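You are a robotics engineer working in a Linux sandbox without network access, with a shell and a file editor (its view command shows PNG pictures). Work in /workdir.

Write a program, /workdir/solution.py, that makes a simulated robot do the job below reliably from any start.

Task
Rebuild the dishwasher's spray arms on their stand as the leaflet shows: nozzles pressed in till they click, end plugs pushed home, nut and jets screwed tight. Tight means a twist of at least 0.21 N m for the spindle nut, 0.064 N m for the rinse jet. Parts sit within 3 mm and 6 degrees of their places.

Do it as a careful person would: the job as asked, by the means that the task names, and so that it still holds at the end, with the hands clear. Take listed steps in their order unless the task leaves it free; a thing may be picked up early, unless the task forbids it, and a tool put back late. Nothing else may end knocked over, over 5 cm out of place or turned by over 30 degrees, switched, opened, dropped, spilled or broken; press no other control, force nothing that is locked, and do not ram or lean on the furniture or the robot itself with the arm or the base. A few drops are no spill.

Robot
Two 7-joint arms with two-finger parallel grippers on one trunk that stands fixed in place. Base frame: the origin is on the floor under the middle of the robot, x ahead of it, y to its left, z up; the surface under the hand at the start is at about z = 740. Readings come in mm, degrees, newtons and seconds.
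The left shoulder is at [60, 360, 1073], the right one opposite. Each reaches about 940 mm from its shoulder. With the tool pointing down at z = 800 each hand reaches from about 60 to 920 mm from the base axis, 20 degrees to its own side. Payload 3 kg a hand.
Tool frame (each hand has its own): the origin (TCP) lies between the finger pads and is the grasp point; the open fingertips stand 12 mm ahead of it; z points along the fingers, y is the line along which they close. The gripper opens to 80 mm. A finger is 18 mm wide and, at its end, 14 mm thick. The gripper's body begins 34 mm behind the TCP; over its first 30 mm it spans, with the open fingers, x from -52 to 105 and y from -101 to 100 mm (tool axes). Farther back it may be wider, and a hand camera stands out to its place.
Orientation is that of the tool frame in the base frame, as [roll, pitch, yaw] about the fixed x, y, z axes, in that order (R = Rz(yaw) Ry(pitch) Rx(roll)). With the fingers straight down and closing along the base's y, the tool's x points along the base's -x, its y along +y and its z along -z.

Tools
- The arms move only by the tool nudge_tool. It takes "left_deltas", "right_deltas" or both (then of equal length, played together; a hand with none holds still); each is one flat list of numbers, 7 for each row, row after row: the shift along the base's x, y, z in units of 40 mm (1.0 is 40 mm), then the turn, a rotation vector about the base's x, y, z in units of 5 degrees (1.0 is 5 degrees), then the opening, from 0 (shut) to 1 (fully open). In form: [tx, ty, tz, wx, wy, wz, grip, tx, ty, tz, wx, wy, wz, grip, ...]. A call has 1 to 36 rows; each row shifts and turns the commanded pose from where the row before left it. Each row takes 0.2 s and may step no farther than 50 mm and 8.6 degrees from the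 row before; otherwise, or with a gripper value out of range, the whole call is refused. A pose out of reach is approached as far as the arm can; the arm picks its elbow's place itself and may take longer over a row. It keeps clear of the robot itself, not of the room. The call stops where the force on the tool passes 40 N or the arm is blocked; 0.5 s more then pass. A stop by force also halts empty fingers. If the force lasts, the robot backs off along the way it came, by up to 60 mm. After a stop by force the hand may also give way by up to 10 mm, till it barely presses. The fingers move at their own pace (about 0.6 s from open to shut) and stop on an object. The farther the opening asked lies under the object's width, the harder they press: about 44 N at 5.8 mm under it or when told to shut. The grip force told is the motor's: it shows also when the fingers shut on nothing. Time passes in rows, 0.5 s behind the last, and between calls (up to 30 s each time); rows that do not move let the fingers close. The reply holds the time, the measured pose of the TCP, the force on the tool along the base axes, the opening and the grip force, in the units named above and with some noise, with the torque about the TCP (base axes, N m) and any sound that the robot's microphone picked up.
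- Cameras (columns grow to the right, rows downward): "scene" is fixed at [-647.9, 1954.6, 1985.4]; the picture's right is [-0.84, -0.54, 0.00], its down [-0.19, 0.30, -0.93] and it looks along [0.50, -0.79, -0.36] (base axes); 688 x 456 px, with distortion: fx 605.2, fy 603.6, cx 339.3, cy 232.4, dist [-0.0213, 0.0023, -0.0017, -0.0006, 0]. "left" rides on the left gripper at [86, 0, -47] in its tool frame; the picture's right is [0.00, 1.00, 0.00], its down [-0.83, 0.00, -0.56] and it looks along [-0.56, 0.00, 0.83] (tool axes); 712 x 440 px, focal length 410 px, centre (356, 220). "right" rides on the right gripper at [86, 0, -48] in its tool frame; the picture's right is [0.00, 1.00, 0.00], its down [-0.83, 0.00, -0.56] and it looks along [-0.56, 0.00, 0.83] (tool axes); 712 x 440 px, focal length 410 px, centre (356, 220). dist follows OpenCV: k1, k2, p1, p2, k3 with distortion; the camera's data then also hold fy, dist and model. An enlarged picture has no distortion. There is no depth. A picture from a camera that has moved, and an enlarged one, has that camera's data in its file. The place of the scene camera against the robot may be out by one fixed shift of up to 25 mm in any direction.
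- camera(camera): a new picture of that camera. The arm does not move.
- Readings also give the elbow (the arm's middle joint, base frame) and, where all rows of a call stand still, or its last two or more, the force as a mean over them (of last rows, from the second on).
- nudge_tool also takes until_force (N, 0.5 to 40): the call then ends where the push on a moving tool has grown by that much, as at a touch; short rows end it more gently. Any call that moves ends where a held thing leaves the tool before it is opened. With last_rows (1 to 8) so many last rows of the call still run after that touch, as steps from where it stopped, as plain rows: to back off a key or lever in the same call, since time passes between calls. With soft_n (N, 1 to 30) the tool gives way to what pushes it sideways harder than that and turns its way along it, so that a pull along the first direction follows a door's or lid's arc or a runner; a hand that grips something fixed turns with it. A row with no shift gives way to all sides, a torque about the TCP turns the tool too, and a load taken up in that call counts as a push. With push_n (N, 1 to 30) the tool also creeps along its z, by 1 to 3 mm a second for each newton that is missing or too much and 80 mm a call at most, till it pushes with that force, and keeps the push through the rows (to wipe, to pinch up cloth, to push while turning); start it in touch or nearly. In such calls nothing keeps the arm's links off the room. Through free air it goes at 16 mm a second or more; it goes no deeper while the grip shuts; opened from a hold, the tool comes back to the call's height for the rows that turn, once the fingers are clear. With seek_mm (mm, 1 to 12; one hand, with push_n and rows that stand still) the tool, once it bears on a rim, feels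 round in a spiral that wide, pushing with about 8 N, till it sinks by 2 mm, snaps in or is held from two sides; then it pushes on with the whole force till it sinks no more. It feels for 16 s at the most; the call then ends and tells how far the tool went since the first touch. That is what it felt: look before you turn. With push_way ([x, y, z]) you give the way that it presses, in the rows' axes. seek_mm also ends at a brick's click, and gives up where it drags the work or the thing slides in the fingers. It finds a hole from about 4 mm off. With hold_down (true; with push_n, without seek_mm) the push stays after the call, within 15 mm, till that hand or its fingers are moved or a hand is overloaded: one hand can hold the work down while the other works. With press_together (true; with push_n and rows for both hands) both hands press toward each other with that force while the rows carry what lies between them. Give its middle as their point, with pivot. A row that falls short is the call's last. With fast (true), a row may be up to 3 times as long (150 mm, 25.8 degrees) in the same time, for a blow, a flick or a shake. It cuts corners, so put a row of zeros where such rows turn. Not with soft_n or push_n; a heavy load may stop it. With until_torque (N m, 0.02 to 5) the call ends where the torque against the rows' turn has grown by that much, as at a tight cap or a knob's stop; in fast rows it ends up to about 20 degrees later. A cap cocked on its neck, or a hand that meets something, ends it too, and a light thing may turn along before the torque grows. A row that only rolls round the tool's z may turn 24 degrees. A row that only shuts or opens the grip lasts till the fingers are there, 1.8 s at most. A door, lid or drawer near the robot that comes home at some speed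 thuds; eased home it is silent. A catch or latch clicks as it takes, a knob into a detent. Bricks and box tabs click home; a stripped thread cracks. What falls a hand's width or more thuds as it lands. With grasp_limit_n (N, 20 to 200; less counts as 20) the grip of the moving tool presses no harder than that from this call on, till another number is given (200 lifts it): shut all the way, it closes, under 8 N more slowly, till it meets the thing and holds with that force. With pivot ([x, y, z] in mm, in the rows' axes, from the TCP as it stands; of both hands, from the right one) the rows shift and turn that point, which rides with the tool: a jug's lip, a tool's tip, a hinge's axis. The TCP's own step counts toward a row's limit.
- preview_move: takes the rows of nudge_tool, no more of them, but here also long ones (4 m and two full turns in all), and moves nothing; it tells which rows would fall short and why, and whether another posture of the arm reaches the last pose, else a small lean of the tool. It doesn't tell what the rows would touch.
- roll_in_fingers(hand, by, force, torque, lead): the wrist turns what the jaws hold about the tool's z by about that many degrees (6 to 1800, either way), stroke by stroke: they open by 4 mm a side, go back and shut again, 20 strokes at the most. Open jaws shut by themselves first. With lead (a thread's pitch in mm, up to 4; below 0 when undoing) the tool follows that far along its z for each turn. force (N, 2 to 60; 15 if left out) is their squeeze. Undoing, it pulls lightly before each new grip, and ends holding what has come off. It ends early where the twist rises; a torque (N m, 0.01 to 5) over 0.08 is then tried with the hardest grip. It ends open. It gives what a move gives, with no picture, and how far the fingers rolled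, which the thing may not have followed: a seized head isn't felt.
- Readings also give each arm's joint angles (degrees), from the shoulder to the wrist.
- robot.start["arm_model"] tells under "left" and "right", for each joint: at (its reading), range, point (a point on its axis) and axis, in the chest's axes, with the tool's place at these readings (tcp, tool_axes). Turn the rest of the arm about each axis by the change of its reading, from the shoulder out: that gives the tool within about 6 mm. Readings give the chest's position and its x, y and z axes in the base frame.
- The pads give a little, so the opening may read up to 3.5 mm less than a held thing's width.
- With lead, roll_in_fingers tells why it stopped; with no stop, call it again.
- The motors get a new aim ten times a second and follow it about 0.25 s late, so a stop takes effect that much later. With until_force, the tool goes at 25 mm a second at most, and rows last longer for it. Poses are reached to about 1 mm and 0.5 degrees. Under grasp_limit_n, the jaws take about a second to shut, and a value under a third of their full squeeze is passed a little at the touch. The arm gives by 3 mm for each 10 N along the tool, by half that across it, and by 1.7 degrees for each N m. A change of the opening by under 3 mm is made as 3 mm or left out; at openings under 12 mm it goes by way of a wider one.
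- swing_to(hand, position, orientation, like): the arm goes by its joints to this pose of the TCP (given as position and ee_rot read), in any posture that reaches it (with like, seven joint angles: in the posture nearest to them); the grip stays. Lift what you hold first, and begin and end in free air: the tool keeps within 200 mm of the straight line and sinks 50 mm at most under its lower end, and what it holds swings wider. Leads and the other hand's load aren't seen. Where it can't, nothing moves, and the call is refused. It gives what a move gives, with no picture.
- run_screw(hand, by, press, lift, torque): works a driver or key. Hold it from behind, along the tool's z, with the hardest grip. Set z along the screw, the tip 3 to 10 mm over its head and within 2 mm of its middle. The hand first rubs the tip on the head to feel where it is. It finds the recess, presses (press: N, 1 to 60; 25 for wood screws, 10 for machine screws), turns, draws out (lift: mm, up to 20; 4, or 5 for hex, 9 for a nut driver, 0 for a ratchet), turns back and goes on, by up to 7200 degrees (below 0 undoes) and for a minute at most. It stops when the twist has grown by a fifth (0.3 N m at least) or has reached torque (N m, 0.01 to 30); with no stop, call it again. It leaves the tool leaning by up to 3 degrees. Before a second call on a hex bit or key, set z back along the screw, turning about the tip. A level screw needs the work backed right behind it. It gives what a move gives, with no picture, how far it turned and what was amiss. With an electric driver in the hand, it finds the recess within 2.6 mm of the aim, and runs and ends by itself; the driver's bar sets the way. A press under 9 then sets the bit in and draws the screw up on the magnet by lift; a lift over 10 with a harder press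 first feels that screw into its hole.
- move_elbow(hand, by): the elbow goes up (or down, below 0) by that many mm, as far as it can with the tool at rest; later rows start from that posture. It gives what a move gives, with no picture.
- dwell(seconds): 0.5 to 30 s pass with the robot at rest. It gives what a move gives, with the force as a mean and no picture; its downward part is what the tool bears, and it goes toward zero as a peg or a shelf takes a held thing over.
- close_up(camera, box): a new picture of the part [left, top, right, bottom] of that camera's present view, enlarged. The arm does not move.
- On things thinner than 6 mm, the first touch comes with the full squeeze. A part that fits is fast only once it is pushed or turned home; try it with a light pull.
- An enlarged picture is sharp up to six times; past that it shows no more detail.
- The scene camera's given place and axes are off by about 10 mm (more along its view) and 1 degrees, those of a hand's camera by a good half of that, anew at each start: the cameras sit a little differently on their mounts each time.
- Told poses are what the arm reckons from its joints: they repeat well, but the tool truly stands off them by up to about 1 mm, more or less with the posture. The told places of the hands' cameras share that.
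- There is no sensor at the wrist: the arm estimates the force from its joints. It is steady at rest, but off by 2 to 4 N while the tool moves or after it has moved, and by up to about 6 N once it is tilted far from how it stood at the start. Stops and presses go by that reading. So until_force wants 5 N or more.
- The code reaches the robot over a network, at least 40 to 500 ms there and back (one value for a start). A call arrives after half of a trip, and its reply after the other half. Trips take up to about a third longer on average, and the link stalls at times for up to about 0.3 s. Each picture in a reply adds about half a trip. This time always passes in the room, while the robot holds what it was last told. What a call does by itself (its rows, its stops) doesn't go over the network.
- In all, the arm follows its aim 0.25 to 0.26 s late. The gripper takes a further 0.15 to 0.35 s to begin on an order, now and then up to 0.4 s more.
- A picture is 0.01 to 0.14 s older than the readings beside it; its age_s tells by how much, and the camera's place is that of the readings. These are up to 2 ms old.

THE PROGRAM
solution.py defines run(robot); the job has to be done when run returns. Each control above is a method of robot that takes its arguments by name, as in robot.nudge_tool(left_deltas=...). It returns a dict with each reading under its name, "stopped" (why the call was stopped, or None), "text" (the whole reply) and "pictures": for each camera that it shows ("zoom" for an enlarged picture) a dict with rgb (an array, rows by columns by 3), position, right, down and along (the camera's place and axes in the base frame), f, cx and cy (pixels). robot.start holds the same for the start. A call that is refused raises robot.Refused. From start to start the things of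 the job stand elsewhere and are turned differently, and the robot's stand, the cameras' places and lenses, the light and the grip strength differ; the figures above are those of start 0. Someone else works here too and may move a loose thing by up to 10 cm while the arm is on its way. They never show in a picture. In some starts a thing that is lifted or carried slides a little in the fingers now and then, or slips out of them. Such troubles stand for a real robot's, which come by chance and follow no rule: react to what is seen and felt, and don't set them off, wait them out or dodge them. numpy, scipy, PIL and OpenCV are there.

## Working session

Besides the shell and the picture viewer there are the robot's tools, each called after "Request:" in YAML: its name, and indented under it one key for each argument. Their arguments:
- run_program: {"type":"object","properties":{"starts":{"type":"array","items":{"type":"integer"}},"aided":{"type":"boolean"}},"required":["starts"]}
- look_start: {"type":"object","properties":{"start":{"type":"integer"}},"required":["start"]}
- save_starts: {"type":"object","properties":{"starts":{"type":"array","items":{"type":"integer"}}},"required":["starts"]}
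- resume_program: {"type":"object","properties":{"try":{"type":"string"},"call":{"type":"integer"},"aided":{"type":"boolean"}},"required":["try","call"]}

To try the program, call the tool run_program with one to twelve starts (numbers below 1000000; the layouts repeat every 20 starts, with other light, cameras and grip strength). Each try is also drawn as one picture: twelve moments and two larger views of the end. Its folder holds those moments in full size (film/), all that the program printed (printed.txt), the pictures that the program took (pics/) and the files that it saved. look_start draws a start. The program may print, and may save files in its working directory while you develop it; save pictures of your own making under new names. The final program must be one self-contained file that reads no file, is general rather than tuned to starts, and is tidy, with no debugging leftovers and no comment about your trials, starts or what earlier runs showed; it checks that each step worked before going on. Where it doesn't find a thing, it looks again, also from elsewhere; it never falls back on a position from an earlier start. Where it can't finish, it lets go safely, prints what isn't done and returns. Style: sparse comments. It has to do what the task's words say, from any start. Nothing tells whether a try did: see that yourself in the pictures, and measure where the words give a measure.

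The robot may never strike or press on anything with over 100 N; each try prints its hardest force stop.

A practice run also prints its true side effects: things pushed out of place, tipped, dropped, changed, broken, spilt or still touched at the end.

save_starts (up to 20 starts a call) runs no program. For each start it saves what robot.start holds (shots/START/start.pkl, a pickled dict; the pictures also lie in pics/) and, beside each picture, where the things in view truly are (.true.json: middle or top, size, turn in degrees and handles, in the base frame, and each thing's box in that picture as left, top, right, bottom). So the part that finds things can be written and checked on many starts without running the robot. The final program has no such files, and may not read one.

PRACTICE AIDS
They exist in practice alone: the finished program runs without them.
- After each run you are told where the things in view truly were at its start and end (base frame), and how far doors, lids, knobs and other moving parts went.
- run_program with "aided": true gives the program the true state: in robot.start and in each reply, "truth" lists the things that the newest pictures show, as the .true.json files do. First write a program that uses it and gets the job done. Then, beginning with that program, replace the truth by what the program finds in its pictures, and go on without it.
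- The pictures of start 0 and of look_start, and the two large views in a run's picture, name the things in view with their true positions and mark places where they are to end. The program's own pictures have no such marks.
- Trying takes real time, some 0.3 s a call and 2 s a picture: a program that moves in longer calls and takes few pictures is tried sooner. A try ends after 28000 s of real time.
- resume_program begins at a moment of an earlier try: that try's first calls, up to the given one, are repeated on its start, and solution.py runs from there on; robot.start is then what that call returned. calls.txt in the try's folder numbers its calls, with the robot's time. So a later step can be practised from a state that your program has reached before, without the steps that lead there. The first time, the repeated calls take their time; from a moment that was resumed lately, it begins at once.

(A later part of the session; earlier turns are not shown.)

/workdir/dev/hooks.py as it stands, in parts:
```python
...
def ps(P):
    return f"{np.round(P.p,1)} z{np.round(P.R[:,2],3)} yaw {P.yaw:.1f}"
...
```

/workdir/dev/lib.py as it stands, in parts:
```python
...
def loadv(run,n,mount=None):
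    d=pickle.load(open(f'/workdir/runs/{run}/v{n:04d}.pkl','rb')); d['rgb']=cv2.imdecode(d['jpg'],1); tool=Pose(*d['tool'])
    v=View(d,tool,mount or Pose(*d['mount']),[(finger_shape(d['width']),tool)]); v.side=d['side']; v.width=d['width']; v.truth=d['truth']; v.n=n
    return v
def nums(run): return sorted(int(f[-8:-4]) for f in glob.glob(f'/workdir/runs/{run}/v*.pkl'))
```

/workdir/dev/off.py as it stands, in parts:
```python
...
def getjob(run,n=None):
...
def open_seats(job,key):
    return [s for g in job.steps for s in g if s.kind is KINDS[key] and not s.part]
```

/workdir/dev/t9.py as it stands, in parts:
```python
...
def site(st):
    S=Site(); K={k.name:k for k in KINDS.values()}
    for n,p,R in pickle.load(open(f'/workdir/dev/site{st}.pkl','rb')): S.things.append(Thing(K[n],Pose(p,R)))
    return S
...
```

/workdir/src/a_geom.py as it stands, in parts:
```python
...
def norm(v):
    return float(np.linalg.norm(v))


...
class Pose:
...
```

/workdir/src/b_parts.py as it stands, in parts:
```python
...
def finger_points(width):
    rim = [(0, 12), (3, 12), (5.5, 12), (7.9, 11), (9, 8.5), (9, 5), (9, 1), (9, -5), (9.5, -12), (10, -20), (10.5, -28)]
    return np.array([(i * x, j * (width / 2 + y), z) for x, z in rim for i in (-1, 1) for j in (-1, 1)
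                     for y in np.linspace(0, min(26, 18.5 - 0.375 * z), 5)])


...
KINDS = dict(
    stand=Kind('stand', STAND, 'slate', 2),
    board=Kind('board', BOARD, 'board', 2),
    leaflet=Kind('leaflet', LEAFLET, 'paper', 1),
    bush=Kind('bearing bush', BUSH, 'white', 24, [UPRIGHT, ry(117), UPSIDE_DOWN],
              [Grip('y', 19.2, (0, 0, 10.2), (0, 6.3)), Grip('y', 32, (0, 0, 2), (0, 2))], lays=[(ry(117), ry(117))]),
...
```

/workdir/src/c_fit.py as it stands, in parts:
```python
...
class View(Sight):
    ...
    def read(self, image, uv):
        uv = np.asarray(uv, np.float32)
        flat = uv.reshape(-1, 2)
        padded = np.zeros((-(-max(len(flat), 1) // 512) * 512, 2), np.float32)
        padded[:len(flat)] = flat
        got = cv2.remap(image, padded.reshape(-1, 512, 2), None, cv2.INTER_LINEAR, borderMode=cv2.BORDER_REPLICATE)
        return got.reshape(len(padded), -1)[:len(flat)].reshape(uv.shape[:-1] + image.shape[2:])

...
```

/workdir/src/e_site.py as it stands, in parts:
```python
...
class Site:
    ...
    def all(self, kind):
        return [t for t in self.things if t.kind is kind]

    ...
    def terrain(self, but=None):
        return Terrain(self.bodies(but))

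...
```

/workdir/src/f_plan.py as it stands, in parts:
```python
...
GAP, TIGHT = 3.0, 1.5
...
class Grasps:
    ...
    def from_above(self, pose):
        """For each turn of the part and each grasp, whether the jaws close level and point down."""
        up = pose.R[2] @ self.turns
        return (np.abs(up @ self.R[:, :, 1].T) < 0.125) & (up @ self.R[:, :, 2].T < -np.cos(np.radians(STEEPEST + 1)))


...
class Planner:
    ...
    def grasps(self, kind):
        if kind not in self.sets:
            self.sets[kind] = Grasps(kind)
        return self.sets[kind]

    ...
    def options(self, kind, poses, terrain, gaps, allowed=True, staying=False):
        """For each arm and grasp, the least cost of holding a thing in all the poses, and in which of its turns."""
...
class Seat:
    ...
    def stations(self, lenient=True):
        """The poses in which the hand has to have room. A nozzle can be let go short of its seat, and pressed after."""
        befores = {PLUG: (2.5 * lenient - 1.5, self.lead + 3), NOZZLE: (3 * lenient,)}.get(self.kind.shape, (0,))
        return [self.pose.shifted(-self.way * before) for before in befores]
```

```bash
cd /workdir; wc -l src/*.py; sed -n '1,420p' src/f_plan.py
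```

```text
   250 src/a_geom.py
   185 src/b_parts.py
   316 src/c_fit.py
   225 src/d_arm.py
   146 src/e_site.py
   259 src/f_plan.py
   196 src/g_crew.py
   642 src/h_job.py
  2219 total
# ---------------------------------------------------------------- choosing grasps

PAD = 3.25
GAP, TIGHT = 3.0, 1.5
PITCH_STEP, YAW_STEP, STEEPEST = 7.5, 15, 52.5


def on_axis(p, R):
    """Whether a grasp lets the wrist turn the part about its own axis."""
    return (np.abs(p[..., :2]).max(-1) < 0.5) & (R[..., 2, 2] < -0.999)


class Grasps:
    """Tool poses in a part's frame, with their widths and a cost for how poorly they hold."""

    def __init__(self, kind):
        p, R, width, cost = [], [], [], []
        for grip in kind.grips:
            u, v = (a.ravel() for a in np.meshgrid(*[np.linspace(-h, h, 13 if h else 1) for h in grip.half]))
            for tilt, flip in itertools.product(np.arange(0, 360, PITCH_STEP), (0, 180)):
                axes = ry(tilt) @ rz(flip)
                for side, back in itertools.product((0, -2.5, 2.5, -5, 5), np.arange(0, 10.6, 1.3)):
                    patch = (np.c_[u, 0 * u, v] @ axes)[:, ::2] + (side, back)
                    patch = patch[(np.abs(patch).max(1) < 8.2) & (np.abs(patch).sum(1) < 14)]
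                    extent = norm(np.ptp(patch, axis=0)) if len(patch) else 0
                    if extent >= min(5.0, 1.6 * max(grip.half)):
                        tool = grip.frame @ Pose(axes @ vec(-side, 0, -back - PAD), axes)
                        p.append(tool.p), R.append(tool.R), width.append(grip.width)
                        cost.append(0.2 * max(0, 13 - extent) + 0.05 * norm(patch.mean(0)) + 0.03 * abs(side)
                                    + 0.02 * norm(grip.frame.p - kind.shape.middle) + grip.cost)
        self.p, self.R, self.width, self.cost = map(np.array, (p, R, width, cost))
        self.turns = np.array(kind.turns)
        if kind.shape in THREADS:
            self.cost += 5 * ~on_axis(self.p, self.R)

    def from_above(self, pose):
        """For each turn of the part and each grasp, whether the jaws close level and point down."""
        up = pose.R[2] @ self.turns
        return (np.abs(up @ self.R[:, :, 1].T) < 0.125) & (up @ self.R[:, :, 2].T < -np.cos(np.radians(STEEPEST + 1)))


class Plan:
    """Which arm takes a thing how, and where the thing goes with that grasp."""

    def __init__(self, cost, arm=None, grasp=None, width=None, start=None, goal=None):
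        self.cost, self.arm, self.grasp, self.width = cost, arm, grasp, width
        self.start, self.goal, self.gap = start, goal, GAP
        self.seat = self.lands = None


def yaw_and_pitch(R):
    yaw = np.arctan2(-R[..., 0, 1], R[..., 1, 1])
    return np.degrees(yaw), np.degrees(np.arctan2(-R[..., 0, 2] * np.cos(yaw) - R[..., 1, 2] * np.sin(yaw), -R[..., 2, 2]))


def placed(points, p, R):
    return np.einsum('nij,kj->nki', R.astype(np.float32), points.astype(np.float32), optimize=True) + p[:, None].astype(np.float32)


class Planner:
    def __init__(self, arms, site):
        self.arms, self.site, self.tables, self.sets, self.failures = arms, site, {}, {}, []

    def grasps(self, kind):
        if kind not in self.sets:
            self.sets[kind] = Grasps(kind)
        return self.sets[kind]

    def strain(self, arm, point, R):
        """A cost for each of the tool axes R at a point: how near the arm comes to its limits, and how it has fared there."""
        key = arm.side, *np.round(point / 12)
        pitches = np.arange(-STEEPEST, STEEPEST + 1, PITCH_STEP)
        if key not in self.tables:
            stances = [stance(y, p) for y in range(0, 360, YAW_STEP) for p in pitches]
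            room = arm.solve([Pose(point - 8 * S[:, 2] + 6 * EZ, S) for S in stances])[1].reshape(-1, len(pitches))
            self.tables[key] = np.where(room < 4, np.inf, 0.08 * np.maximum(0, 22 - room) + 0.002 * np.maximum(0, 60 - room))
        yaw, pitch = yaw_and_pitch(R)
        cost = self.tables[key][np.round(yaw / YAW_STEP).astype(int) % (360 // YAW_STEP),
                                np.clip(np.round((pitch + STEEPEST) / PITCH_STEP).astype(int), 0, len(pitches) - 1)]
        for which, where, (bad_yaw, bad_pitch), penalty in self.failures:
            if which is arm and norm(where - point) < 15:
                off = np.maximum(np.abs(wrap(yaw - bad_yaw)) / YAW_STEP, np.abs(pitch - bad_pitch) / PITCH_STEP)
                cost = cost + np.where(off < 0.6, penalty, 0) + 1.5 * (off < 1.6)
        return cost

    def shun(self, arm, point, R, cost):
        """Notes a stance that didn't work, so that another is tried next."""
        self.failures.append((arm, point, yaw_and_pitch(R), cost))

    @staticmethod
    def crowding(terrain, p, R, width, gaps):
        """A cost for how near the hand comes to things, infinite where it would touch."""
        cost = np.zeros(len(p))
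        tests = [(None, gap, int(gap != TIGHT), 1.0, np.inf) for gap in gaps] + [(HAND[::9], 0, 3, 2.0, np.inf), (HAND, 0, 3, 2.0, np.inf)]
        tests += [(None, gaps[-1], 2, 2.0, 0.5), (HAND, 0, 6, 5.0, 1.0), (HAND[::2], 0, 11, 9.0, 0.5)]
        for points, gap, margin, above, penalty in tests:
            for w in np.unique(width):
                cloud, todo = finger_points(w + 2 * gap) if points is None else points, (width == w) & (cost < np.inf)
                for k in np.array_split(np.flatnonzero(todo), 1 + todo.sum() * len(cloud) // 1000000):
                    cost[k[terrain.headroom(placed(cloud, p[k], R[k]), margin) < above]] += penalty
        return cost

    def options(self, kind, poses, terrain, gaps, allowed=True, staying=False):
        """For each arm and grasp, the least cost of holding a thing in all the poses, and in which of its turns."""
        g = self.grasps(kind)
        turns, upright = g.turns, g.from_above(poses[0])
        s, k = np.nonzero(upright & allowed)
        R, point = poses[0].R @ turns[s] @ g.R[k], poses[0](kind.shape.middle)
        reach = {}
        for arm in self.arms:
            strain = np.max([self.strain(arm, pose(kind.shape.middle), R) for pose in poses], 0)
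            away = np.abs(wrap(yaw_and_pitch(R)[0] - yaw_and_pitch(arm.pose.R)[0]))
            reach[arm] = strain + (0.004 if staying else 0.001) * away + 0.001 * max(0, -arm.sign * point[1])
        cost = np.where(np.min(list(reach.values()), 0) < np.inf, (yaw_and_pitch(R)[1] / 35) ** 2, np.inf)
        for pose in poses:
            ok = cost < np.inf
            p = pose(np.einsum('nij,nj->ni', turns[s[ok]], g.p[k[ok]]))
            cost[ok] += self.crowding(terrain, p, R[ok], g.width[k[ok]], gaps)
        best = {}
        for arm in self.arms:
            table = np.full(upright.shape, np.inf)
            table[s, k] = cost + reach[arm]
            best[arm] = table.min(0), table.argmin(0)
        return best

    def pair(self, thing, picks, places, goal):
        g, plans = self.grasps(thing.kind), []
        for arm in self.arms:
            cost = g.cost + picks[arm][0] + places[arm][0]
            k = cost.argmin()
            start, end = (Pose(R=thing.kind.turns[o[arm][1][k]]) for o in (picks, places))
            plans.append(Plan(cost[k], arm, Pose(g.p[k], g.R[k]), g.width[k], thing.pose @ start, goal @ end))
        return min(plans, key=lambda plan: plan.cost)

    def room(self, thing, seat):
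        """How many grasps on a part leave the hand room at its seat."""
        ends = self.options(thing.kind, seat.stations(), self.site.terrain(but=thing), [0, GAP])
        return sum(int(np.sum(cost + self.grasps(thing.kind).cost < 10)) for cost, _ in ends.values())

    def poke(self, arm, point):
        """The best upright pose with the shut fingertips just over a point."""
        R = np.array([stance(yaw) for yaw in range(0, 360, YAW_STEP)])
        p = np.tile(point + 14.5 * EZ, (len(R), 1))
        away = np.abs(wrap(yaw_and_pitch(R)[0] - yaw_and_pitch(arm.pose.R)[0]))
        crowding = self.crowding(self.site.terrain(), p, R, np.zeros(len(R)), [0])
        k = np.argmin(self.strain(arm, point, R) + 0.004 * away + np.minimum(crowding, 20))
        return Pose(p[k], R[k])

    def spots(self, terrain, thing, count):
        """Free level places, the roomiest first. The bench is only known to go as far as the large things on it."""
        corner = vec(300, -520)
        xy = np.moveaxis(np.mgrid[corner[0]:780:5, corner[1]:520:5], 0, -1)
        large = np.vstack([pose(shape.cloud)[:, :2] for shape, pose in self.site.bodies() if shape in (BOARD, STAND)])
        bench = np.zeros(xy.shape[:2], np.uint8)
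        cv2.fillConvexPoly(bench, cv2.convexHull(np.round((large - corner)[:, ::-1] / 5).astype(np.int32)), 1)
        height, score = terrain.height(xy, 3), np.zeros(xy.shape[:2])
        for floor in FLOORS[:2]:
            level = cv2.distanceTransform(bench & terrain.level_with(xy, floor), cv2.DIST_L2, 3) * 5
            free = cv2.distanceTransform((height < floor + 1.5).astype(np.uint8), cv2.DIST_L2, 3) * 5
            score += (level > thing.shape.radius + 14) * (200 + np.minimum(free, 110) + np.minimum(level, 45))
        score -= 0.1 * np.linalg.norm(xy - thing.middle[:2], axis=-1) + 0.1 * np.abs(xy[..., 1])
        found = []
        while len(found) < count and score.max() > 0:
            i, j = np.unravel_index(score.argmax(), score.shape)
            found.append(vec(*xy[i, j], height[i, j]))
            cv2.circle(score, (int(j), int(i)), 22, 0, -1)
        return found

    def plan(self, thing, seats):
        """The best way to bring a thing to one of the seats, or else to lay it down so that there is one."""
        kind, full, clear = thing.kind, self.site.terrain(), self.site.terrain(but=thing)
        for gap in (GAP, TIGHT):
            picks = self.options(kind, [thing.pose], full, [gap], staying=True)
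            takes = np.min([cost for cost, _ in picks.values()], 0) < np.inf
            plans = []
            for seat, lenient in itertools.product(seats, (False, True) if kind.shape in (NOZZLE, PLUG) else (False,)):
                plan = self.pair(thing, picks, self.options(kind, seat.stations(lenient), clear, [0, GAP], takes), seat.pose)
                plan.seat, plan.cost = seat, plan.cost + 1.5 * lenient
                plans.append(plan)
            best = min(plans, key=lambda plan: plan.cost)
            if best.cost > 12 and takes.any() and not thing.host:
                best = min(best, self.relay(thing, seats, picks, clear), key=lambda plan: plan.cost)
            if best.cost < np.inf:
                roomy = full.headroom((best.start @ best.grasp)(finger_points(best.width + 14)), 2) > 1
                best.gap = 7.0 if roomy else gap
                return best
        raise Trouble(f'found no way to take the {thing.name}')

    def relay(self, thing, seats, picks, clear):
        kind, plans = thing.kind, []
        ends = [self.options(kind, seat.stations(), clear, [0, GAP]) for seat in seats[:2]]
        ends = {arm: (np.min([e[arm][0] for e in ends], 0), ends[0][arm][1]) for arm in self.arms}
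        fits = np.min([cost for cost, _ in ends.values()], 0) < np.inf
        g, spots, as_it_is = self.grasps(kind), self.spots(clear, thing, 4), kind.resting(thing.pose.R)
        for laid, rest in kind.lays + [(as_it_is, as_it_is)]:
            if not fits.any() or laid is as_it_is and any(plan.cost < 60 for plan in plans):
                break
            costs = g.cost + np.min([cost for cost, _ in picks.values()], 0) + np.where(g.from_above(laid).any(0), 0, np.inf)
            takes = costs <= min(np.sort(costs)[120], 99)
            period = 360 / kind.order if abs(rest.R[2, 2]) > 0.99 else 360
            tipped = abs(rest.R[2, 2] - thing.pose.R[2, 2]) > 0.3
            for spot, yaw in itertools.product(spots, np.arange(0, period, 30)) if takes.any() else ():
                # The last resort is to get the thing to a roomier place, and to plan anew from there.
                there, detour = Pose(spot, rz(yaw)), 70 + 0.05 * abs(spot[0] - 520) if norm(spot - thing.middle) > 60 else np.inf
                first = self.pair(thing, picks, self.options(kind, [there @ laid], clear, [GAP], takes), there @ laid)
                if first.cost < np.inf:
                    then = self.pair(thing, self.options(kind, [there @ rest], clear, [GAP], fits), ends, Pose())
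                    first.cost += 2 + min(then.cost, 60 if tipped else detour)
                    first.lands = there @ rest
                    plans.append(first)
        return min(plans, key=lambda plan: plan.cost, default=Plan(np.inf))


HOME = 2.2


class Seat:
    """Where a part belongs on its host, and how far before that it meets its hole or shaft."""

    def __init__(self, kind, host, at, lead, R=None):
        self.kind, self.host, self.at, self.lead = KINDS[kind], host, Pose(at, R), lead
        self.on_spindle = norm(self.at.p[:2]) < 1
        self.part, self.done, self.slack = None, False, HOME

    @property
    def pose(self):
        pose = self.host.pose @ self.at
        if self.on_spindle:
            pose.p[:2] = (self.host.host or self.host).pose.p[:2]
        return pose

    @property
    def way(self):
        return self.pose.R[:, 2] if self.kind.shape is PLUG else -EZ

    @property
    def mouth(self):
        """The hole, or the spindle's top."""
        if self.on_spindle:
            return self.pose.p + self.lead * EZ
        return self.pose.p + self.way * 14 * (self.kind.shape is PLUG)

    @property
    def lean(self):
        return angle(self.part.pose.R[:, 2], self.pose.R[:, 2])

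    def short(self, pose):
        """How far a part in that pose still has to go."""
        return float((self.pose.p - pose.p) @ self.way)

    def drooping(self, short):
        """How a plug hangs in its hole when it is that far short of home."""
        sag = np.cross(self.way, EZ) * 52 / (14.5 - short)
        return self.pose.shifted(-self.way * short - 0.3 * EZ).turned(turn(sag), self.mouth - 6 * EZ)

    def stations(self, lenient=True):
        """The poses in which the hand has to have room. A nozzle can be let go short of its seat, and pressed after."""
        befores = {PLUG: (2.5 * lenient - 1.5, self.lead + 3), NOZZLE: (3 * lenient,)}.get(self.kind.shape, (0,))
        return [self.pose.shifted(-self.way * before) for before in befores]
```

```bash
cd /workdir; ls runs/038_start33/s0* | tail -20 | xargs -n1 basename | tr '\n' ' '; cat dev/off.py | head -60; sed -n '1,146p' src/e_site.py
```

```text
s0292_step.pkl s0331_step.pkl s0353_step.pkl s0392_step.pkl s0417_step.pkl s0451_step.pkl s0463_step.pkl s0511_step.pkl s0536_step.pkl s0576_step.pkl s0590_step.pkl s0609_step.pkl s0640_step.pkl s0644_step.pkl s0669_step.pkl s0708_step.pkl s0716_step.pkl s0768_step.pkl s0794_step.pkl s0841_end.pkl os_=__import__('os'); os_.environ['OFFLINE']='1'
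exec(open('/workdir/dev/lib.py').read()); exec(open('/workdir/dev/hooks.py').read())
class Fake:
    Refused=ValueError
    def __init__(s,st): s.start=pickle.load(open(f'/workdir/shots/{st%20}/start.pkl','rb'))
def getjob(run,n=None):
    fs=sorted(glob.glob(f'/workdir/runs/{run}/s0*.pkl')+glob.glob(f'/workdir/runs/{run}/s1*.pkl'))
    f=[f for f in fs if n is None or int(os.path.basename(f)[1:5])<=n][-1]
    job=Job(Fake(int(run.split('start')[1].split('_')[0])))
    d=pickle.load(open(f,'rb'))
    if d['things'][1][0]=='leaflet':
        T=d['things']; T[1:4]=[T[2],T[3],T[1]]
        if T[3][1] and (T[3][1][0][0]<750): T[3]=('leaflet',(vec(T[0][1][0][0]+320,0,740),np.eye(3)),None,False)
    restore(job,d)
    for a in job.arms: a.pose=a.aim
    return job
def open_seats(job,key):
    return [s for g in job.steps for s in g if s.kind is KINDS[key] and not s.part]
# ---------------------------------------------------------------- what stands where

BENCH = (vec(180, -760), vec(1140, 760))
FLOORS = (TABLE + BOARD_TOP, TABLE, TABLE + PLATE_TOP, TABLE + WASH_TOP)
SURE = 0.42
STOCK = dict(stand=1, board=2, leaflet=1, blue=4, red=2, plug=2, ring=1, jet=2, wash=1, rinse=1, coupling=1, bush=1, nut=1)


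class Thing:
    """One thing on the bench. Once it is fitted, its pose is kept relative to its host."""

    def __init__(self, kind):
        self.kind, self.shape, self.name = kind, kind.shape, kind.name
        self.host = self.local = None
        self.lost, self.held, self.snags = True, False, 0

    @property
    def pose(self):
        return self.host.pose @ self.local if self.host else self.local

    @property
    def middle(self):
        return self.pose(self.shape.middle)

    @property
    def present(self):
        return not (self.lost or self.held) and (not self.host or self.host.present)

    def place(self, pose):
        self.local, self.lost = self.host.pose.inv() @ pose if self.host else pose, False

    def attach(self, host):
        pose, self.host = self.pose, host
        self.place(pose)

    def lose(self):
        self.attach(None)
        self.lost, self.held = True, False

    def rides_on(self, other):
        return self.host is not None and (self.host is other or self.host.rides_on(other))


class Terrain:
    """A height map in millimetre cells. What clears it can also be lowered and lifted straight."""

    def __init__(self, bodies):
        self.size = (BENCH[1] - BENCH[0]).astype(int)
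        self.maps = {0: np.full(self.size, TABLE, np.float32)}
        for shape, pose in bodies:
            cloud = pose(shape.cloud)
            (i0, j0), (i1, j1) = self.cells(cloud.min(0) - 2), self.cells(cloud.max(0) + 2)
            xy = np.mgrid[i0:i1 + 1, j0:j1 + 1].reshape(2, -1).T + BENCH[0]
            patch = self.maps[0][i0:i1 + 1, j0:j1 + 1]
            patch[:] = np.maximum(patch, shape.heights(pose, xy).reshape(patch.shape))

    def cells(self, points):
        return np.clip((points[..., :2] - BENCH[0] + 0.5).astype(int), 0, self.size - 1)

    def height(self, points, margin=0):
        if margin not in self.maps:
            disc = cv2.getStructuringElement(cv2.MORPH_ELLIPSE if margin < 12 else cv2.MORPH_RECT, (2 * margin + 1,) * 2)
            self.maps[margin] = cv2.dilate(self.maps[0], disc)
        cells = self.cells(points)
        return self.maps[margin][cells[..., 0], cells[..., 1]]

    def headroom(self, points, margin):
        """For each set of points, the least height over whatever stands within the margin."""
        return (points[..., 2] - self.height(points, margin)).min(-1)

    def level_with(self, points, floor):
        return np.abs(self.height(points, 2) - floor) < 1.5


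class Site:
    def __init__(self):
        self.things = [Thing(KINDS[name]) for name, count in STOCK.items() for _ in range(count)]

    def all(self, kind):
        return [t for t in self.things if t.kind is kind]

    def bodies(self, but=None):
        return [(t.shape, t.pose) for t in self.things if t is not but and t.present]

    def terrain(self, but=None):
        return Terrain(self.bodies(but))

    def settle(self, views, thing, pose, spread=4.0):
        """Sharpens a guess of a resting thing. Gives its pose and how well the pictures bear it out."""
        kind, level = thing.kind, abs(pose.R[2, 2]) > 0.99
        riders = [t for t in self.things if t.host is thing and t.kind.stem and not t.held]
        shape = Group(thing.shape, [(t.shape, t.local) for t in riders]) if riders else thing.shape
        others = [t for t in self.things if t is not thing and t not in riders and (t.present or t.rides_on(thing))]
        blockers = [(t.shape, pose @ thing.pose.inv() @ t.pose if t.rides_on(thing) else t.pose) for t in others]
        views = [v for v in views if v.shows(pose(shape.cloud[::5]), blockers).mean() > (0.02 if thing.host else 0.15)]
        if not views:
            return pose, None
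        spun = not level or kind.order < 24
        grain = float(np.clip(spread / 3, 1.0, shape.radius / 8))
        spin = spun * min(30, np.degrees(spread / shape.radius) + 4 * (kind.shape is RINSE_ARM))

        def match(guess):
            seen, merit = fit(views, shape, guess, (2, 2, 0.2, 0, 0, spun * (2 if thing.host else 5)), 1.5, blockers)
            colour = tint(views, kind, seen, blockers)
            if not (level or thing.host) and any(s.depth(p.inv()(seen(shape.cloud))) > 3 for s, p in blockers if s in (BOARD, STAND)):
                merit *= 0.6
            return seen, merit * min(1.0, colour / 0.5 if thing.lost else 1.0 if thing.host else 0.6 + colour)

        def search(guess):
            return match(home_in(views, shape, guess, (spread, spread, 0), grain, spin, blockers))

        best = search(pose) if thing.lost else max(match(pose), search(pose), key=lambda found: found[1])
        if best[1] < 0.6 and not (level or thing.host) and spread > shape.radius / 2:
            starts = [rest.spun(yaw, shape.middle) for rest in kind.rockings(pose, 40 * (kind.order > 2)) for yaw in range(0, 360, 45)]
            turned = max(map(search, starts[1:]), key=lambda found: found[1])
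            best = turned if turned[1] > best[1] + 0.1 * (not thing.lost) else best
        return best

    def find(self, views, kind, usual=True, region=BENCH, least=SURE):
        """Looks for the lost things of a kind: where they are kept, or in any way that they can lie."""
        lost = [t for t in self.all(kind) if t.lost and not t.held]
        if not lost:
            return
        terrain, found = self.terrain(), []
        tall = [(shape, pose) for shape, pose in self.bodies() if shape is not BOARD]
        ways = list(itertools.product(kind.rests, FLOORS))
        if not kind.grips:
            ways = [(kind.rests[0], TABLE)]
        elif usual:
            ways = [(kind.rests[0], FLOORS[0])] + [(kind.rests[1], TABLE)] * (kind.shape is NOZZLE)
        for rest, floor in ways:
            if kind.stem and rest is kind.rests[0] and floor != FLOORS[0]:
                continue
            for guess in guesses(views, kind, rest, floor, region, len(lost) + 3, tall, terrain.level_with):
                pose, merit = self.settle(views, lost[0], guess, 4 if kind.grips else 12)
                if merit and merit > (0.6 if kind.shape is LEAFLET else least):
                    found.append((merit, pose))
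        for merit, pose in sorted(found, key=lambda f: -f[0]):
            middle = pose(kind.shape.middle)
            if lost and all(norm((t.middle - middle)[:2]) > kind.shape.radius for t in self.all(kind) if t.present):
                log('found', kind.name, ps(pose), round(merit, 2))
                thing = min(lost, key=lambda t: norm(t.middle - middle) if t.pose else np.inf)
                lost.remove(thing)
                if kind.shape is STAND and thing.pose and pose.R[:, 0] @ thing.pose.R[:, 0] < 0:
                    pose = pose @ Pose(R=rz(180))
                thing.place(pose)
```

```bash
cd /workdir; sed -n '/^class Kind/,$p' src/b_parts.py
```

```text
class Kind:
    """A sort of thing. It looks alike in `order` turns about its z, and rests as in `rests` (the usual ways first)."""

    def __init__(self, name, shape, colour, order, rests=(np.eye(3),), grips=(), stem=0.0, lays=()):
        self.name, self.shape, self.colour, self.order, self.grips, self.stem = name, shape, colour, order, grips, stem
        self.rests = [self.resting(R) for R in rests]
        self.lays = [(self.resting(a), self.resting(b)) for a, b in [(rests[0], rests[0]), *lays]]
        if stem:
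            self.rests.insert(0, Pose())
        self.turns = [rz(360 * k / order) for k in range(order)]
        body = max(shape.hulls, key=lambda h: np.ptp(h, axis=0).prod())
        self.core = np.vstack([body.mean(0) + s * (body - body.mean(0)) for s in (0.5, 0.75)])

    def resting(self, R):
        return Pose((0, 0, -(self.shape.cloud @ R[2]).min()), R)

    def rockings(self, pose, reach=20):
        """The pose, and the other ways of resting that differ from it by a tilt within that reach."""
        ups = [max((rest.R[2] @ spin for spin in self.turns), key=lambda up: up @ pose.R[2]) for rest in self.rests]
        tilted = [self.resting(pose.R @ swing(up, pose.R[2])) for up in ups if 9 < angle(up, pose.R[2]) < reach]
        return [pose] + [t.shifted(pose.p - self.resting(pose.R).p) for t in tilted]


UPRIGHT, ON_SIDE, UPSIDE_DOWN = np.eye(3), ry(90), rx(180)
NOZZLE_GRIPS = [Grip('y', 17, (0, 0, 5.5), (0, 5.5)), Grip('z', 21.2, (0, 0, 3.6), (2.5, 2.5)), *rough_grips(NOZZLE, (22.5, 45, 67.5))]
KINDS = dict(
    stand=Kind('stand', STAND, 'slate', 2),
    board=Kind('board', BOARD, 'board', 2),
    leaflet=Kind('leaflet', LEAFLET, 'paper', 1),
    bush=Kind('bearing bush', BUSH, 'white', 24, [UPRIGHT, ry(117), UPSIDE_DOWN],
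              [Grip('y', 19.2, (0, 0, 10.2), (0, 6.3)), Grip('y', 32, (0, 0, 2), (0, 2))], lays=[(ry(117), ry(117))]),
    wash=Kind('wash arm', WASH_ARM, 'steel', 2, [UPRIGHT, rx(90)],
              [Grip('y', 36, (x, 0, 9), (9, 8)) for x in (0, 33)] + [Grip('z', 18, (30, 0, 9), (9, 16))]),
    blue=Kind('blue nozzle', NOZZLE, 'blue', 24, [ON_SIDE, UPSIDE_DOWN, ry(53)], NOZZLE_GRIPS, stem=7),
    red=Kind('red nozzle', NOZZLE, 'red', 24, [ON_SIDE, UPSIDE_DOWN, ry(53)], NOZZLE_GRIPS, stem=7),
    plug=Kind('end plug', PLUG, 'green', 2, [UPRIGHT, ON_SIDE, ry(103), rx(90)],
              [Grip('y', 36, (0, 0, 7), (7.5, 5.5)), Grip('x', 18, (0, 0, 7), (16, 5.5)), *rough_grips(PLUG, (-45, 45, 90), 96.5)],
              lays=[(ry(60), ON_SIDE)]),
    coupling=Kind('square coupling', COUPLING, 'black', 4, [UPRIGHT, ON_SIDE, ry(59)],
                  [Grip('y', 19.7, (0, 0, 25), (9, 4.5)), Grip('y', 32, (0, 0, 15), (15, 4.5)),
                   *rough_grips(COUPLING, (90,)), *rough_grips(COUPLING, (90,), 59)]),
    rinse=Kind('rinse arm', RINSE_ARM, 'steel', 2, [UPRIGHT, rx(90), UPSIDE_DOWN],
               [Grip('y', 31.8, (0, 0, 8), (14, 7.5)), Grip('z', 16, (0, 0, 8), (14, 14))]),
    ring=Kind('thrust ring', RING, 'yellow', 24, [UPRIGHT, ON_SIDE], [Grip('y', 28, (0, 0, 4), (0, 3.8))]),
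    nut=Kind('spindle nut', NUT, 'steel', 24, [UPRIGHT, ON_SIDE, UPSIDE_DOWN],
             [Grip('y', 31.4, (0, 0, 10), (0, 5.7)), *rough_grips(NUT, (90,))], lays=[(ON_SIDE, ON_SIDE)]),
    jet=Kind('rinse jet', JET, 'brass', 6, [ON_SIDE, ry(54)],
             [Grip('x', 14.7, (0, 0, 5.5), (4, 5.5)), Grip('y', 17, (0, 0, 5.5), (0, 5.5)), *rough_grips(JET, (45, 90))], stem=6))
```

```bash
cd /workdir; cat > /tmp/t1.py <<'E'
exec(open('/workdir/dev/off.py').read())
job=getjob('038_start33',794)
for t in job.site.things:
    print(t.name, ps(t.pose) if t.pose else None, t.lost, t.host and t.host.name)
P=job.planner
ring=job.site.all(KINDS['ring'])[0]
seats=open_seats(job,'ring')
full,clear=job.site.terrain(),job.site.terrain(but=ring)
picks=P.options(ring.kind,[ring.pose],full,[GAP],staying=True)
print({a.side:(np.isfinite(c).sum(),c.min()) for a,(c,_) in picks.items()})
ends=P.options(ring.kind,seats[0].stations(),clear,[0,GAP])
print({a.side:(np.isfinite(c).sum(),c.min()) for a,(c,_) in ends.items()})
print(ps(seats[0].pose))
E
python3 /tmp/t1.py; grep -a "TRUTH" runs/038_start33/log.txt | tail -1 | cut -c1-1500
```

```text
stand [605.1   4.3 740.4] z[0. 0. 1.] yaw 175.3 False None
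board [ 631.3 -306.   740.6] z[0. 0. 1.] yaw 170.2 False None
board [626.8 245.1 740.3] z[0. 0. 1.] yaw 178.8 False None
leaflet [986.7 -17.6 740. ] z[0. 0. 1.] yaw -1.4 False None
blue nozzle [687.7  -1.8 792.6] z[0. 0. 1.] yaw -155.3 False wash arm
blue nozzle [653.8   0.9 792.6] z[-0. -0.  1.] yaw 55.8 False wash arm
blue nozzle [524.2  11.  792.6] z[-0. -0.  1.] yaw 25.9 False wash arm
blue nozzle [558.1   8.4 792.6] z[-0.  0.  1.] yaw -154.3 False wash arm
red nozzle [721.6  -4.4 792.6] z[0. 0. 1.] yaw -124.5 False wash arm
red nozzle [490.3  13.7 792.6] z[-0. -0.  1.] yaw 25.6 False wash arm
end plug [446.6  16.9 782.4] z[ 1.   -0.07  0.06] yaw -7.3 False wash arm
end plug [765.2  -7.4 782. ] z[-1.    0.05  0.06] yaw -12.5 False wash arm
thrust ring [ 600.7 -241.5  759.8] z[0. 0. 1.] yaw 0.0 False None
rinse jet [ 762.6 -272.3  760. ] z[0. 0. 1.] yaw 20.6 False None
rinse jet [ 752.1 -331.8  760. ] z[0. 0. 1.] yaw 76.7 False None
wash arm [606.    4.6 774.6] z[0. 0. 1.] yaw -4.5 False stand
rinse arm [605.1   4.3 812.6] z[0. 0. 1.] yaw 85.5 False wash arm
square coupling [605.3   4.7 792.6] z[0. 0. 1.] yaw -4.4 False wash arm
bearing bush [605.1   4.3 770.4] z[-0. -0.  1.] yaw -34.6 False stand
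spindle nut [ 673.5 -317.5  760.1] z[0. 0. 1.] yaw 7.5 False None
{'right': (np.int64(0), np.float64(inf)), 'left': (np.int64(0), np.float64(inf))}
{'right': (np.int64(34), np.float64(0.5386967415113879)), 'left': (np.int64(34), np.float64(0.5398150848201528))}
[605.1   4.3 828.4] z[0. 0. 1.] yaw 175.3
[794 1503s] TRUTH [('spray arm stand', [605.0, 5.0, 793.0], 175.0, 0), ('steel wash arm', [605.0, 5.0, 788.0], -5.0, 0), ('steel rinse arm', [604.0, 4.0, 820.0], -5.0, 0), ('arm end plug', [750.0, -7.0, 783.0], -3.0, 177), ('arm end plug', [461.0, 16.0, 783.0], 176.0, 177)]
```

```bash
cd /workdir; cat >> /tmp/t1.py <<'E'
g=P.grasps(ring.kind)
up=g.from_above(ring.pose).any(0)
for k in np.flatnonzero(up)[:0]: pass
low=[ (Pose(g.p[k],g.R[k])(finger_points(g.width[k]+6))[:,2].min()) for k in np.flatnonzero(up)]
print(np.sort(low)[::-1][:60].round(2))
for name,kind in KINDS.items():
    if not kind.grips: continue
    g=P.grasps(kind)
    for rest in kind.rests:
        up=g.from_above(rest)
        s,k=np.nonzero(up)
        if not len(s): print(name,'none'); continue
        idx=np.random.permutation(len(s))[:600]
        low=np.array([ ((rest@Pose(R=g.turns[s[i]])@Pose(g.p[k[i]],g.R[k[i]]))(finger_points(g.width[k[i]]+6))[:,2].min()) for i in idx])
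        print(name, np.round(rest.R[2],2), 'max clearance',low.max().round(2), 'n>1',(low>1).mean().round(3), 'n>2',(low>2).mean().round(3))
E
python3 /tmp/t1.py | tail -42; sed -n '/def sight/,/def refresh/p' src/g_crew.py
```

```text
rinse jet [ 752.1 -331.8  760. ] z[0. 0. 1.] yaw 76.7 False None
wash arm [606.    4.6 774.6] z[0. 0. 1.] yaw -4.5 False stand
rinse arm [605.1   4.3 812.6] z[0. 0. 1.] yaw 85.5 False wash arm
square coupling [605.3   4.7 792.6] z[0. 0. 1.] yaw -4.4 False wash arm
bearing bush [605.1   4.3 770.4] z[-0. -0.  1.] yaw -34.6 False stand
spindle nut [ 673.5 -317.5  760.1] z[0. 0. 1.] yaw 7.5 False None
{'right': (np.int64(0), np.float64(inf)), 'left': (np.int64(0), np.float64(inf))}
{'right': (np.int64(34), np.float64(0.5386967415113879)), 'left': (np.int64(34), np.float64(0.5398150848201528))}
[605.1   4.3 828.4] z[0. 0. 1.] yaw 175.3
[1.75 1.75 1.75 1.75 1.75 1.75 1.75 1.75 1.75 1.75 1.73 1.73 1.73 1.73 1.7  1.7  1.7  1.7  1.7  1.7  1.7  1.7  1.47 1.47 1.47 1.47 1.38 1.38 1.38 1.38 1.24 1.24 1.24 1.24 1.07 1.07 1.07 1.07 1.05 1.05 1.05 1.05 1.05
 1.05 1.05 1.05 0.94 0.94 0.94 0.94 0.77 0.77 0.77 0.77 0.73 0.73 0.73 0.73 0.53 0.53]
bush [0. 0. 1.] max clearance 10.55 n>1 0.418 n>2 0.37
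bush [-0.89  0.   -0.45] max clearance 13.58 n>1 0.898 n>2 0.855
bush [ 0.  0. -1.] max clearance 13.75 n>1 0.753 n>2 0.69
wash [0. 0. 1.] max clearance 10.65 n>1 0.708 n>2 0.597
wash [0. 1. 0.] max clearance 19.65 n>1 1.0 n>2 1.0
blue [0. 0. 1.] max clearance 4.55 n>1 0.235 n>2 0.138
blue [-1.  0.  0.] max clearance 9.74 n>1 0.587 n>2 0.478
blue [ 0.  0. -1.] max clearance 7.55 n>1 0.572 n>2 0.443
blue [-0.8  0.   0.6] max clearance 9.12 n>1 0.532 n>2 0.438
red [0. 0. 1.] max clearance 4.55 n>1 0.222 n>2 0.115
red [-1.  0.  0.] max clearance 9.74 n>1 0.62 n>2 0.505
red [ 0.  0. -1.] max clearance 7.55 n>1 0.563 n>2 0.437
red [-0.8  0.   0.6] max clearance 9.05 n>1 0.535 n>2 0.437
plug [0. 0. 1.] max clearance 8.65 n>1 0.5 n>2 0.432
plug [-1.  0.  0.] max clearance 10.65 n>1 0.445 n>2 0.343
plug [-0.97  0.   -0.22] max clearance 12.36 n>1 0.548 n>2 0.453
plug [0. 1. 0.] max clearance 19.65 n>1 1.0 n>2 1.0
coupling [0. 0. 1.] max clearance 26.65 n>1 0.993 n>2 0.99
coupling [-1.  0.  0.] max clearance 17.65 n>1 1.0 n>2 0.987
coupling [-0.86  0.    0.52] max clearance 23.0 n>1 1.0 n>2 1.0
rinse [0. 0. 1.] max clearance 9.65 n>1 0.58 n>2 0.475
rinse [0. 1. 0.] max clearance 17.55 n>1 0.993 n>2 0.985
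rinse [ 0.  0. -1.] max clearance 9.65 n>1 0.552 n>2 0.458
ring [0. 0. 1.] max clearance 1.55 n>1 0.022 n>2 0.0
ring [-1.  0.  0.] max clearance 13.05 n>1 0.965 n>2 0.92
nut [0. 0. 1.] max clearance 9.05 n>1 0.738 n>2 0.592
nut [-1.  0.  0.] max clearance 17.35 n>1 0.997 n>2 0.983
nut [ 0.  0. -1.] max clearance 4.75 n>1 0.223 n>2 0.17
jet [0. 0. 1.] max clearance 7.15 n>1 0.313 n>2 0.23
jet [-1.  0.  0.] max clearance 9.0 n>1 0.502 n>2 0.398
jet [-0.81  0.    0.59] max clearance 8.18 n>1 0.528 n>2 0.398
    def sight(self, thing, views, spread=4.0):
        """Checks a resting thing against pictures and notes its pose. Gives whether it is there (None: not in view)."""
        poses = [thing.pose] if thing.host else thing.kind.rockings(thing.pose)
        found = [self.site.settle(views, thing, guess, spread) for guess in poses]
        # A slight tilt hardly shows from the end.
        end_on = abs(unit(views[0].camera.p - thing.middle) @ thing.pose.R[:, 1]) < 0.4
        pose, merit = max(found, key=lambda f: (f[1] or 0) + 0.15 * (end_on and f is found[0]))
        if len(found) > 1: log('   rock', end_on, [(round(f[0].R[2, 2], 2), f[1] and round(f[1], 2)) for f in found])
        log('sight', views[0].n, thing.name, thing.pose.gap(pose), merit and round(merit, 2))
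        DRAW.append((views[0].n, thing.name, pose.p, pose.R))
        if merit is None:
            return None
        if merit > SURE:
            thing.place(pose)
        return bool(merit > SURE)

    def sight_mounted(self, thing, view):
        """Checks the stand, and the spray arms from there up to a fitted part. Gives whether the last in view is there."""
        below = self.sight_mounted(thing.host, view) if thing.host else None
        own = self.sight(thing, [view], 5) if thing.shape.radius > 50 else None
        return below if own is None else own

    def sight_near(self, view, point, but=None):
        for thing in self.site.things:
            if thing.present and thing is not but and not thing.host:
                if np.linalg.norm(thing.pose(thing.shape.cloud) - point, axis=1).min() < 70:
                    self.sight(thing, [view])

    def refresh(self, views, wanted=None, region=BENCH, least=SURE):
```

```bash
cd /workdir; grep -n "^RING\|^BOARD\|^TABLE\|BOARD_TOP" src/*.py | head; W=200 dev/lg 038_start33 196 | head -40; echo ......; W=200 dev/lg 038_start33 388 | head -16; echo ....; W=220 dev/lg 038_start33 463 | head -40
```

```text
src/b_parts.py:3:TABLE = 740.0
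src/b_parts.py:4:BOARD_TOP = 20.0
src/b_parts.py:100:RING = Shape().lathe([(14, 0.2), (14, 7.6)]).ring(5.6, 0).ring(5.6, 7.8)
src/e_site.py:4:FLOORS = (TABLE + BOARD_TOP, TABLE, TABLE + PLATE_TOP, TABLE + WASH_TOP)
[205 419s] sight 187 board [-0.18  0.09  0.08  0.    0.   -0.01] 0.81
[205 419s] sight 199 board [ 0.03 -0.01 -0.05  0.    0.    0.02] 0.65
[205 419s] sight 191 blue nozzle [ 0.17  0.42 -0.   -0.    0.   -0.58] 0.52
[205 419s] sight 191 blue nozzle [-0.29  0.18 -0.    0.   -0.   -0.75] 0.54
[205 419s] sight 193 blue nozzle [0.19 0.33 0.01 0.   0.   0.  ] 0.47
[205 419s] sight 197 red nozzle [-3.43 -5.36 -0.    0.    0.    7.46] 0.53
[205 419s] sight 197 red nozzle [ 4.26 -0.18 -0.    0.    0.    0.  ] 0.57
[205 419s] sight 189 end plug [ 0.96  5.1  -0.04  0.    0.   -0.24] 0.61
[205 419s] sight 191 end plug [0.45 0.11 0.02 0.   0.   0.96] 0.55
[205 419s] sight 185 thrust ring [0.04 0.1  0.01 0.   0.   0.  ] 0.81
[205 419s] sight 187 rinse jet [ 1.13 -0.46  0.01  0.    0.    0.16] 0.64
[205 419s] sight 187 rinse jet [ 0.38 -0.15  0.01  0.    0.    0.07] 0.6
[205 419s] sight 185 rinse arm [ 0.96 -0.56 -0.01  0.    0.   -0.37] 0.67
[205 419s] sight 185 square coupling [ 0.69 -0.08  0.    0.    0.   -0.15] 0.78
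[205 419s] sight 187 spindle nut [ 0.04 -0.08  0.02  0.    0.    0.  ] 0.72
[205 419s] found blue nozzle [508.6 129.1 748.5] z[-0.97 -0.26  0.  ] yaw -165.0 0.45
[205 419s] plan blue nozzle left 13.7 RELAY [508.56 129.13 748.5 ] [-97.  15.] [605.   305.   768.42] [158.   1.] [ 9.38 -6.87  7.01] 23.0 3.0
[206 419s]   . preview_move {'left_deltas': 19} every row is in reach
[207 419s]   . preview_move {'left_deltas': 24} every row is in reach
[209 454s] sight 209 stand [0. 0. 0. 0. 0. 0.] None
[209 454s] sight 209 board [ 5.52  6.69 -0.    0.    0.   -0.01] 0.19
[209 454s] sight 209 red nozzle [-6.87 -2.1   0.    0.    0.    0.  ] 0.27
[209 454s] sight 209 blue nozzle [-12.29   2.2   -0.    -0.     0.   150.7 ] 0.43
[210 454s] sight 210 blue nozzle [-0.08 -0.15  0.   -0.    0.   -0.69] 0.43
[210 454s] TROUBLE found no way to take the blue nozzle
[212 462s] plan blue nozzle left 12.0 RELAY [671.4  117.68 748.49] [-82.   8.] [730.   310.   768.42] [-135.    8.] [-6.44  4.97  0.13] 21.0 3.0
[213 462s]   . preview_move {'left_deltas': 14} every row is in reach
[214 462s]   . preview_move {'left_deltas': 19} every row is in reach
[216 472s] sight 216 stand [0. 0. 0. 0. 0. 0.] None
[216 472s] sight 216 board [-6.01  1.06  0.    0.    0.    0.05] 0.9
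[216 472s] sight 216 blue nozzle [-4.43 -4.54  0.01  0.   -0.    1.67] 0.41
[216 472s] sight 216 blue nozzle [-5.15  4.47 -0.01 -0.   -0.   56.32] 0.62
[217 472s] sight 217 blue nozzle [-0.04 -0.11  0.01  0.    0.    0.01] 0.74
[217 472s] plan blue nozzle left 11.8 RELAY [666.21 122.04 748.49] [-93.  -1.] [620.   305.   768.42] [158.  -1.] [8.81 0.02 4.15] 23.0 7.0
[218 472s]   . preview_move {'left_deltas': 5} every row is in reach
[219 472s]   . preview_move {'left_deltas': 17} every row is in reach
[221 480s] sight 221 stand [ 3.98 -0.2  -0.03  0.   -0.   -0.3 ] 0.65
[221 480s] sight 221 board [-0.67 -0.27  0.    0.    0.    0.1 ] 0.85
[221 480s] sight 221 blue nozzle [ -4.49  -5.5   -0.    -0.     0.   -12.77] 0.44
[221 480s] sight 221 blue nozzle [ 1.1   0.14 -0.    0.    0.   -0.22] 0.72
......
[391 788s] sight 391 wash arm [ 0.69 -1.12 -0.08  0.   -0.    0.1 ] 0.61
[392 788s]    hyp [ 0.23  0.21  0.49  0.12  0.53 -0.  ] 0.63
[392 788s]    hyp [-0.23 -0.03  1.2   0.22  0.16  0.  ] 0.56
[392 788s] inspect 392 blue nozzle [ 0.23  0.21  0.49  0.12  0.53 -0.  ] 0.5 0.63
[392 788s] TRUTH [('spray arm stand', [605.0, 5.0, 793.0], 175.0, 0), ('steel wash arm', [606.0, 4.0, 788.0], -5.0, 0), ('blue wash nozzle', [502.0, 129.0, 748.0], -17.0, 90), ('blue wash nozzle', [65
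[392 788s] TROUBLE found no way to take the blue nozzle
[398 802s] sight 398 stand [-0.41  2.86 -0.05 -0.   -0.   -0.1 ] 0.69
[398 802s] sight 396 board [-7.99  7.37  0.12  0.    0.    0.92] 0.78
[398 802s] sight 396 red nozzle [-1.26 -0.68  0.01 -0.    0.   15.92] 0.71
[398 802s] sight 396 red nozzle [-4.17  2.79 -0.    0.    0.    0.  ] 0.75
[398 802s] sight 396 end plug [-0.98  5.84 -0.    0.    0.   -5.06] 0.45
[398 802s] sight 396 end plug [-3.6   5.72 -0.    0.    0.    0.83] 0.77
[398 802s] found blue nozzle [498.6 130.6 748.5] z[ 0.97 -0.25  0.  ] yaw -14.5 0.75
[398 802s] plan blue nozzle left 13.3 RELAY [498.57 130.55 748.5 ] [-105.   15.] [715.   315.   768.53] [-0. -0.] [-9.21  5.94  3.6 ] 21.2 3.0
[399 802s]   . preview_move {'left_deltas': 25} every row is in reach
[400 802s]   . preview_move {'left_deltas': 28} every row is in reach
....
[463 917s]    hyp [-0.19 -0.14 -0.57  0.18 -0.22  0.  ] 0.72
[463 917s]    hyp [ 0.08  0.03  1.65 -0.17  0.21 -0.  ] 0.32
[463 917s] inspect 463 blue nozzle [-0.19 -0.14 -0.57  0.18 -0.22  0.  ] -0.6 0.72
[463 917s] plan red nozzle right 10.7 RELAY [458.27 229.5  748.52] [ 15. -22.] [590.   170.   768.58] [-30.  -8.] [-11.81  -2.76   3.6 ] 21.2 3.0
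[466 937s]   . swing_to {'hand': 'right', 'position': [620.0, -280.0, 1060.0], 'orientation': [180, 0, 180], 'like': [3.457514094433183, 3.6751660540253135, 4.7672410123901106, 115.6742752462267, -0.3295111130294462, 60.
[467 937s]   . preview_move {'right_deltas': 23} every row is in reach
[468 937s]   . preview_move {'right_deltas': 21} every row is in reach
[470 944s] sight 470 board [ 6.62  0.68  0.22  0.    0.   -2.14] 0.6
[470 944s] sight 470 red nozzle [ 5.8  -1.34 -0.02  0.    0.    0.  ] 0.36
[470 944s] sight 470 red nozzle [ 6.42  0.77 -0.    0.    0.   -1.56] 0.58
[471 944s] sight 471 red nozzle [ 0.04  0.23  0.1   0.    0.   -0.91] 0.7
[474 949s]   . nudge_tool {'right_deltas': 6, 'until_force': 9} [455.7, 232.6, 768.9] [180.0, 22.5, -167.8] F[-2.3, -0.1, -0.8] T[-0.1, -0.46, 0.26] w24.5 g0.1 q[49, 50, 8, 94, -50, 28, 85] stopped in row 6 (right hand):
[474 949s] grip red nozzle 24.5 21.2 [ 0.39  0.51 11.99  0.   -0.   -0.3 ]
[474 949s] TROUBLE the fingers did not close on the red nozzle
[476 956s] plan red nozzle left 1.8 final [508.58 196.67 759.97] [30.  7.] [488.68  14.15 791.88] [28.  8.] [ 1.27  0.   15.17] 17.0 7.0
[478 968s]   . swing_to {'hand': 'left', 'position': [620.0, 280.0, 1060.0], 'orientation': [180, 0, 180], 'like': [3.7998734019148466, 3.64541620434155, 4.403152946566701, 115.67562594389585, -0.2830198128770554, 60.698
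[479 968s]   . preview_move {'left_deltas': 9} every row is in reach
[480 968s]   . preview_move {'left_deltas': 25} every row is in reach
[482 970s] sight 482 board [-2.64  5.12 -0.    0.    0.    2.16] 0.78
[482 970s] sight 482 red nozzle [-1.98 -2.53 -0.   -0.   -0.    1.66] 0.68
[482 970s] sight 482 red nozzle [ 8.18 -2.27 -0.01  0.    0.    0.  ] 0.54
[483 970s] sight 483 red nozzle [ 0.04 -0.02 -0.05  0.    0.    0.  ] 0.67
[488 978s]   . nudge_tool {'left_deltas': 7, 'until_force': 9} [518.5, 195.3, 775.0] [-179.6, -7.6, -150.1] F[-0.2, 1.6, 0.4] T[-0.15, 0.03, 0.08] w31.0 g0.0 q[5, 26, 13, 135, 1, 24, 46]
[493 984s] grip red nozzle 15.6 17.0 [-0.7   0.28  0.82  0.1  -0.17 -0.1 ]
[496 989s] sight 496 stand [ 3.03 -1.41 -0.02  0.    0.    0.04] 0.72
[498 990s]    hyp [ 0.05  0.    0.08 -0.    0.    0.  ] 0.28
[498 990s]    hyp [-1.69 -0.05 12.6  -0.    0.    0.  ] 0.23
[498 990s] load 498 red nozzle [ 0.05  0.    0.08 -0.    0.    0.  ] 0.28 15.6
[499 990s] sight 499 stand [ 0.23  0.56 -0.04  0.    0.    0.06] 0.72
[499 990s] sight 499 wash arm [-0.21 -0.55  0.06 -0.    0.   -0.08] 0.75
[500 990s] mouth 500 wash arm [-0.1  -0.09  0.23] 0.85
[504 997s] over [ 0.    0.06  0.13 -0.27  0.15  0.05] [-0.5  2.3  0.4]
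[505 998s]   . nudge_tool {'left_deltas': 8, 'until_force': 8} [492.2, 14.4, 814.7] [-180.0, -7.8, -152.3] F[-3.0, 4.0, 4.0] T[-0.03, 0.04, 0.06] w15.6 g41.6 q[18, 28, 19, 124, -4, 33, 66] stopped in row 5 (left hand): t
[505 998s] advance 1 8 True 6.8 [-3.  4.  4.] False
[506 1001s]   . nudge_tool {'left_deltas': 11, 'until_force': 24} [491.9, 14.7, 807.0] [-179.8, -7.6, -152.3] F[-6.0, 7.8, 20.1] T[-0.13, -0.03, 0.07] w15.6 g42.3 q[18, 29, 19, 124, -4, 32, 66] heard: snap
[506 1001s] advance -9 24 False -0.9 [-6.   7.8 20.1] True
[510 1005s] sight 510 wash arm [ 0.13 -0.15  0.1   0.    0.    0.14] 0.65
[511 1005s]    hyp [ 0.14 -0.   -0.51  0.38  0.23  0.  ] 0.7
[511 1005s]    hyp [ 0.13 -0.03  3.    0.03  0.27 -0.  ] 0.37
[511 1005s] inspect 511 red nozzle [ 0.14 -0.   -0.51  0.38  0.23  0.  ] -0.5 0.7
```

```bash
cd /workdir; cat > /tmp/t2.py <<'E'
exec(open('/workdir/dev/off.py').read())
run='038_start33'
last={}
for n in nums(run):
    v=loadv(run,n)
    tr=v.truth
    if not tr: continue
    for t in tr:
        if 'board' in t['name'] or 'tray' in t['name']:
            p=np.array(t.get('middle') or t.get('top'))
            key=p[1]>0
            if key not in last or norm(p-last[key])>0.7:
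                print(n,t['name'],p,t.get('turn'))
                last[key]=p
E
python3 /tmp/t2.py 2>&1 | tail -30; sed -n '/def loadv/,/^def /p' dev/lib.py | head -30
```

```text
Traceback (most recent call last):
  File "/tmp/t2.py", line 11, in <module>
    key=p[1]>0
        ~^^^
IndexError: too many indices for array: array is 0-dimensional, but 1 were indexed
def loadv(run,n,mount=None):
    d=pickle.load(open(f'/workdir/runs/{run}/v{n:04d}.pkl','rb')); d['rgb']=cv2.imdecode(d['jpg'],1); tool=Pose(*d['tool'])
    v=View(d,tool,mount or Pose(*d['mount']),[(finger_shape(d['width']),tool)]); v.side=d['side']; v.width=d['width']; v.truth=d['truth']; v.n=n
    return v
def nums(run): return sorted(int(f[-8:-4]) for f in glob.glob(f'/workdir/runs/{run}/v*.pkl'))
```

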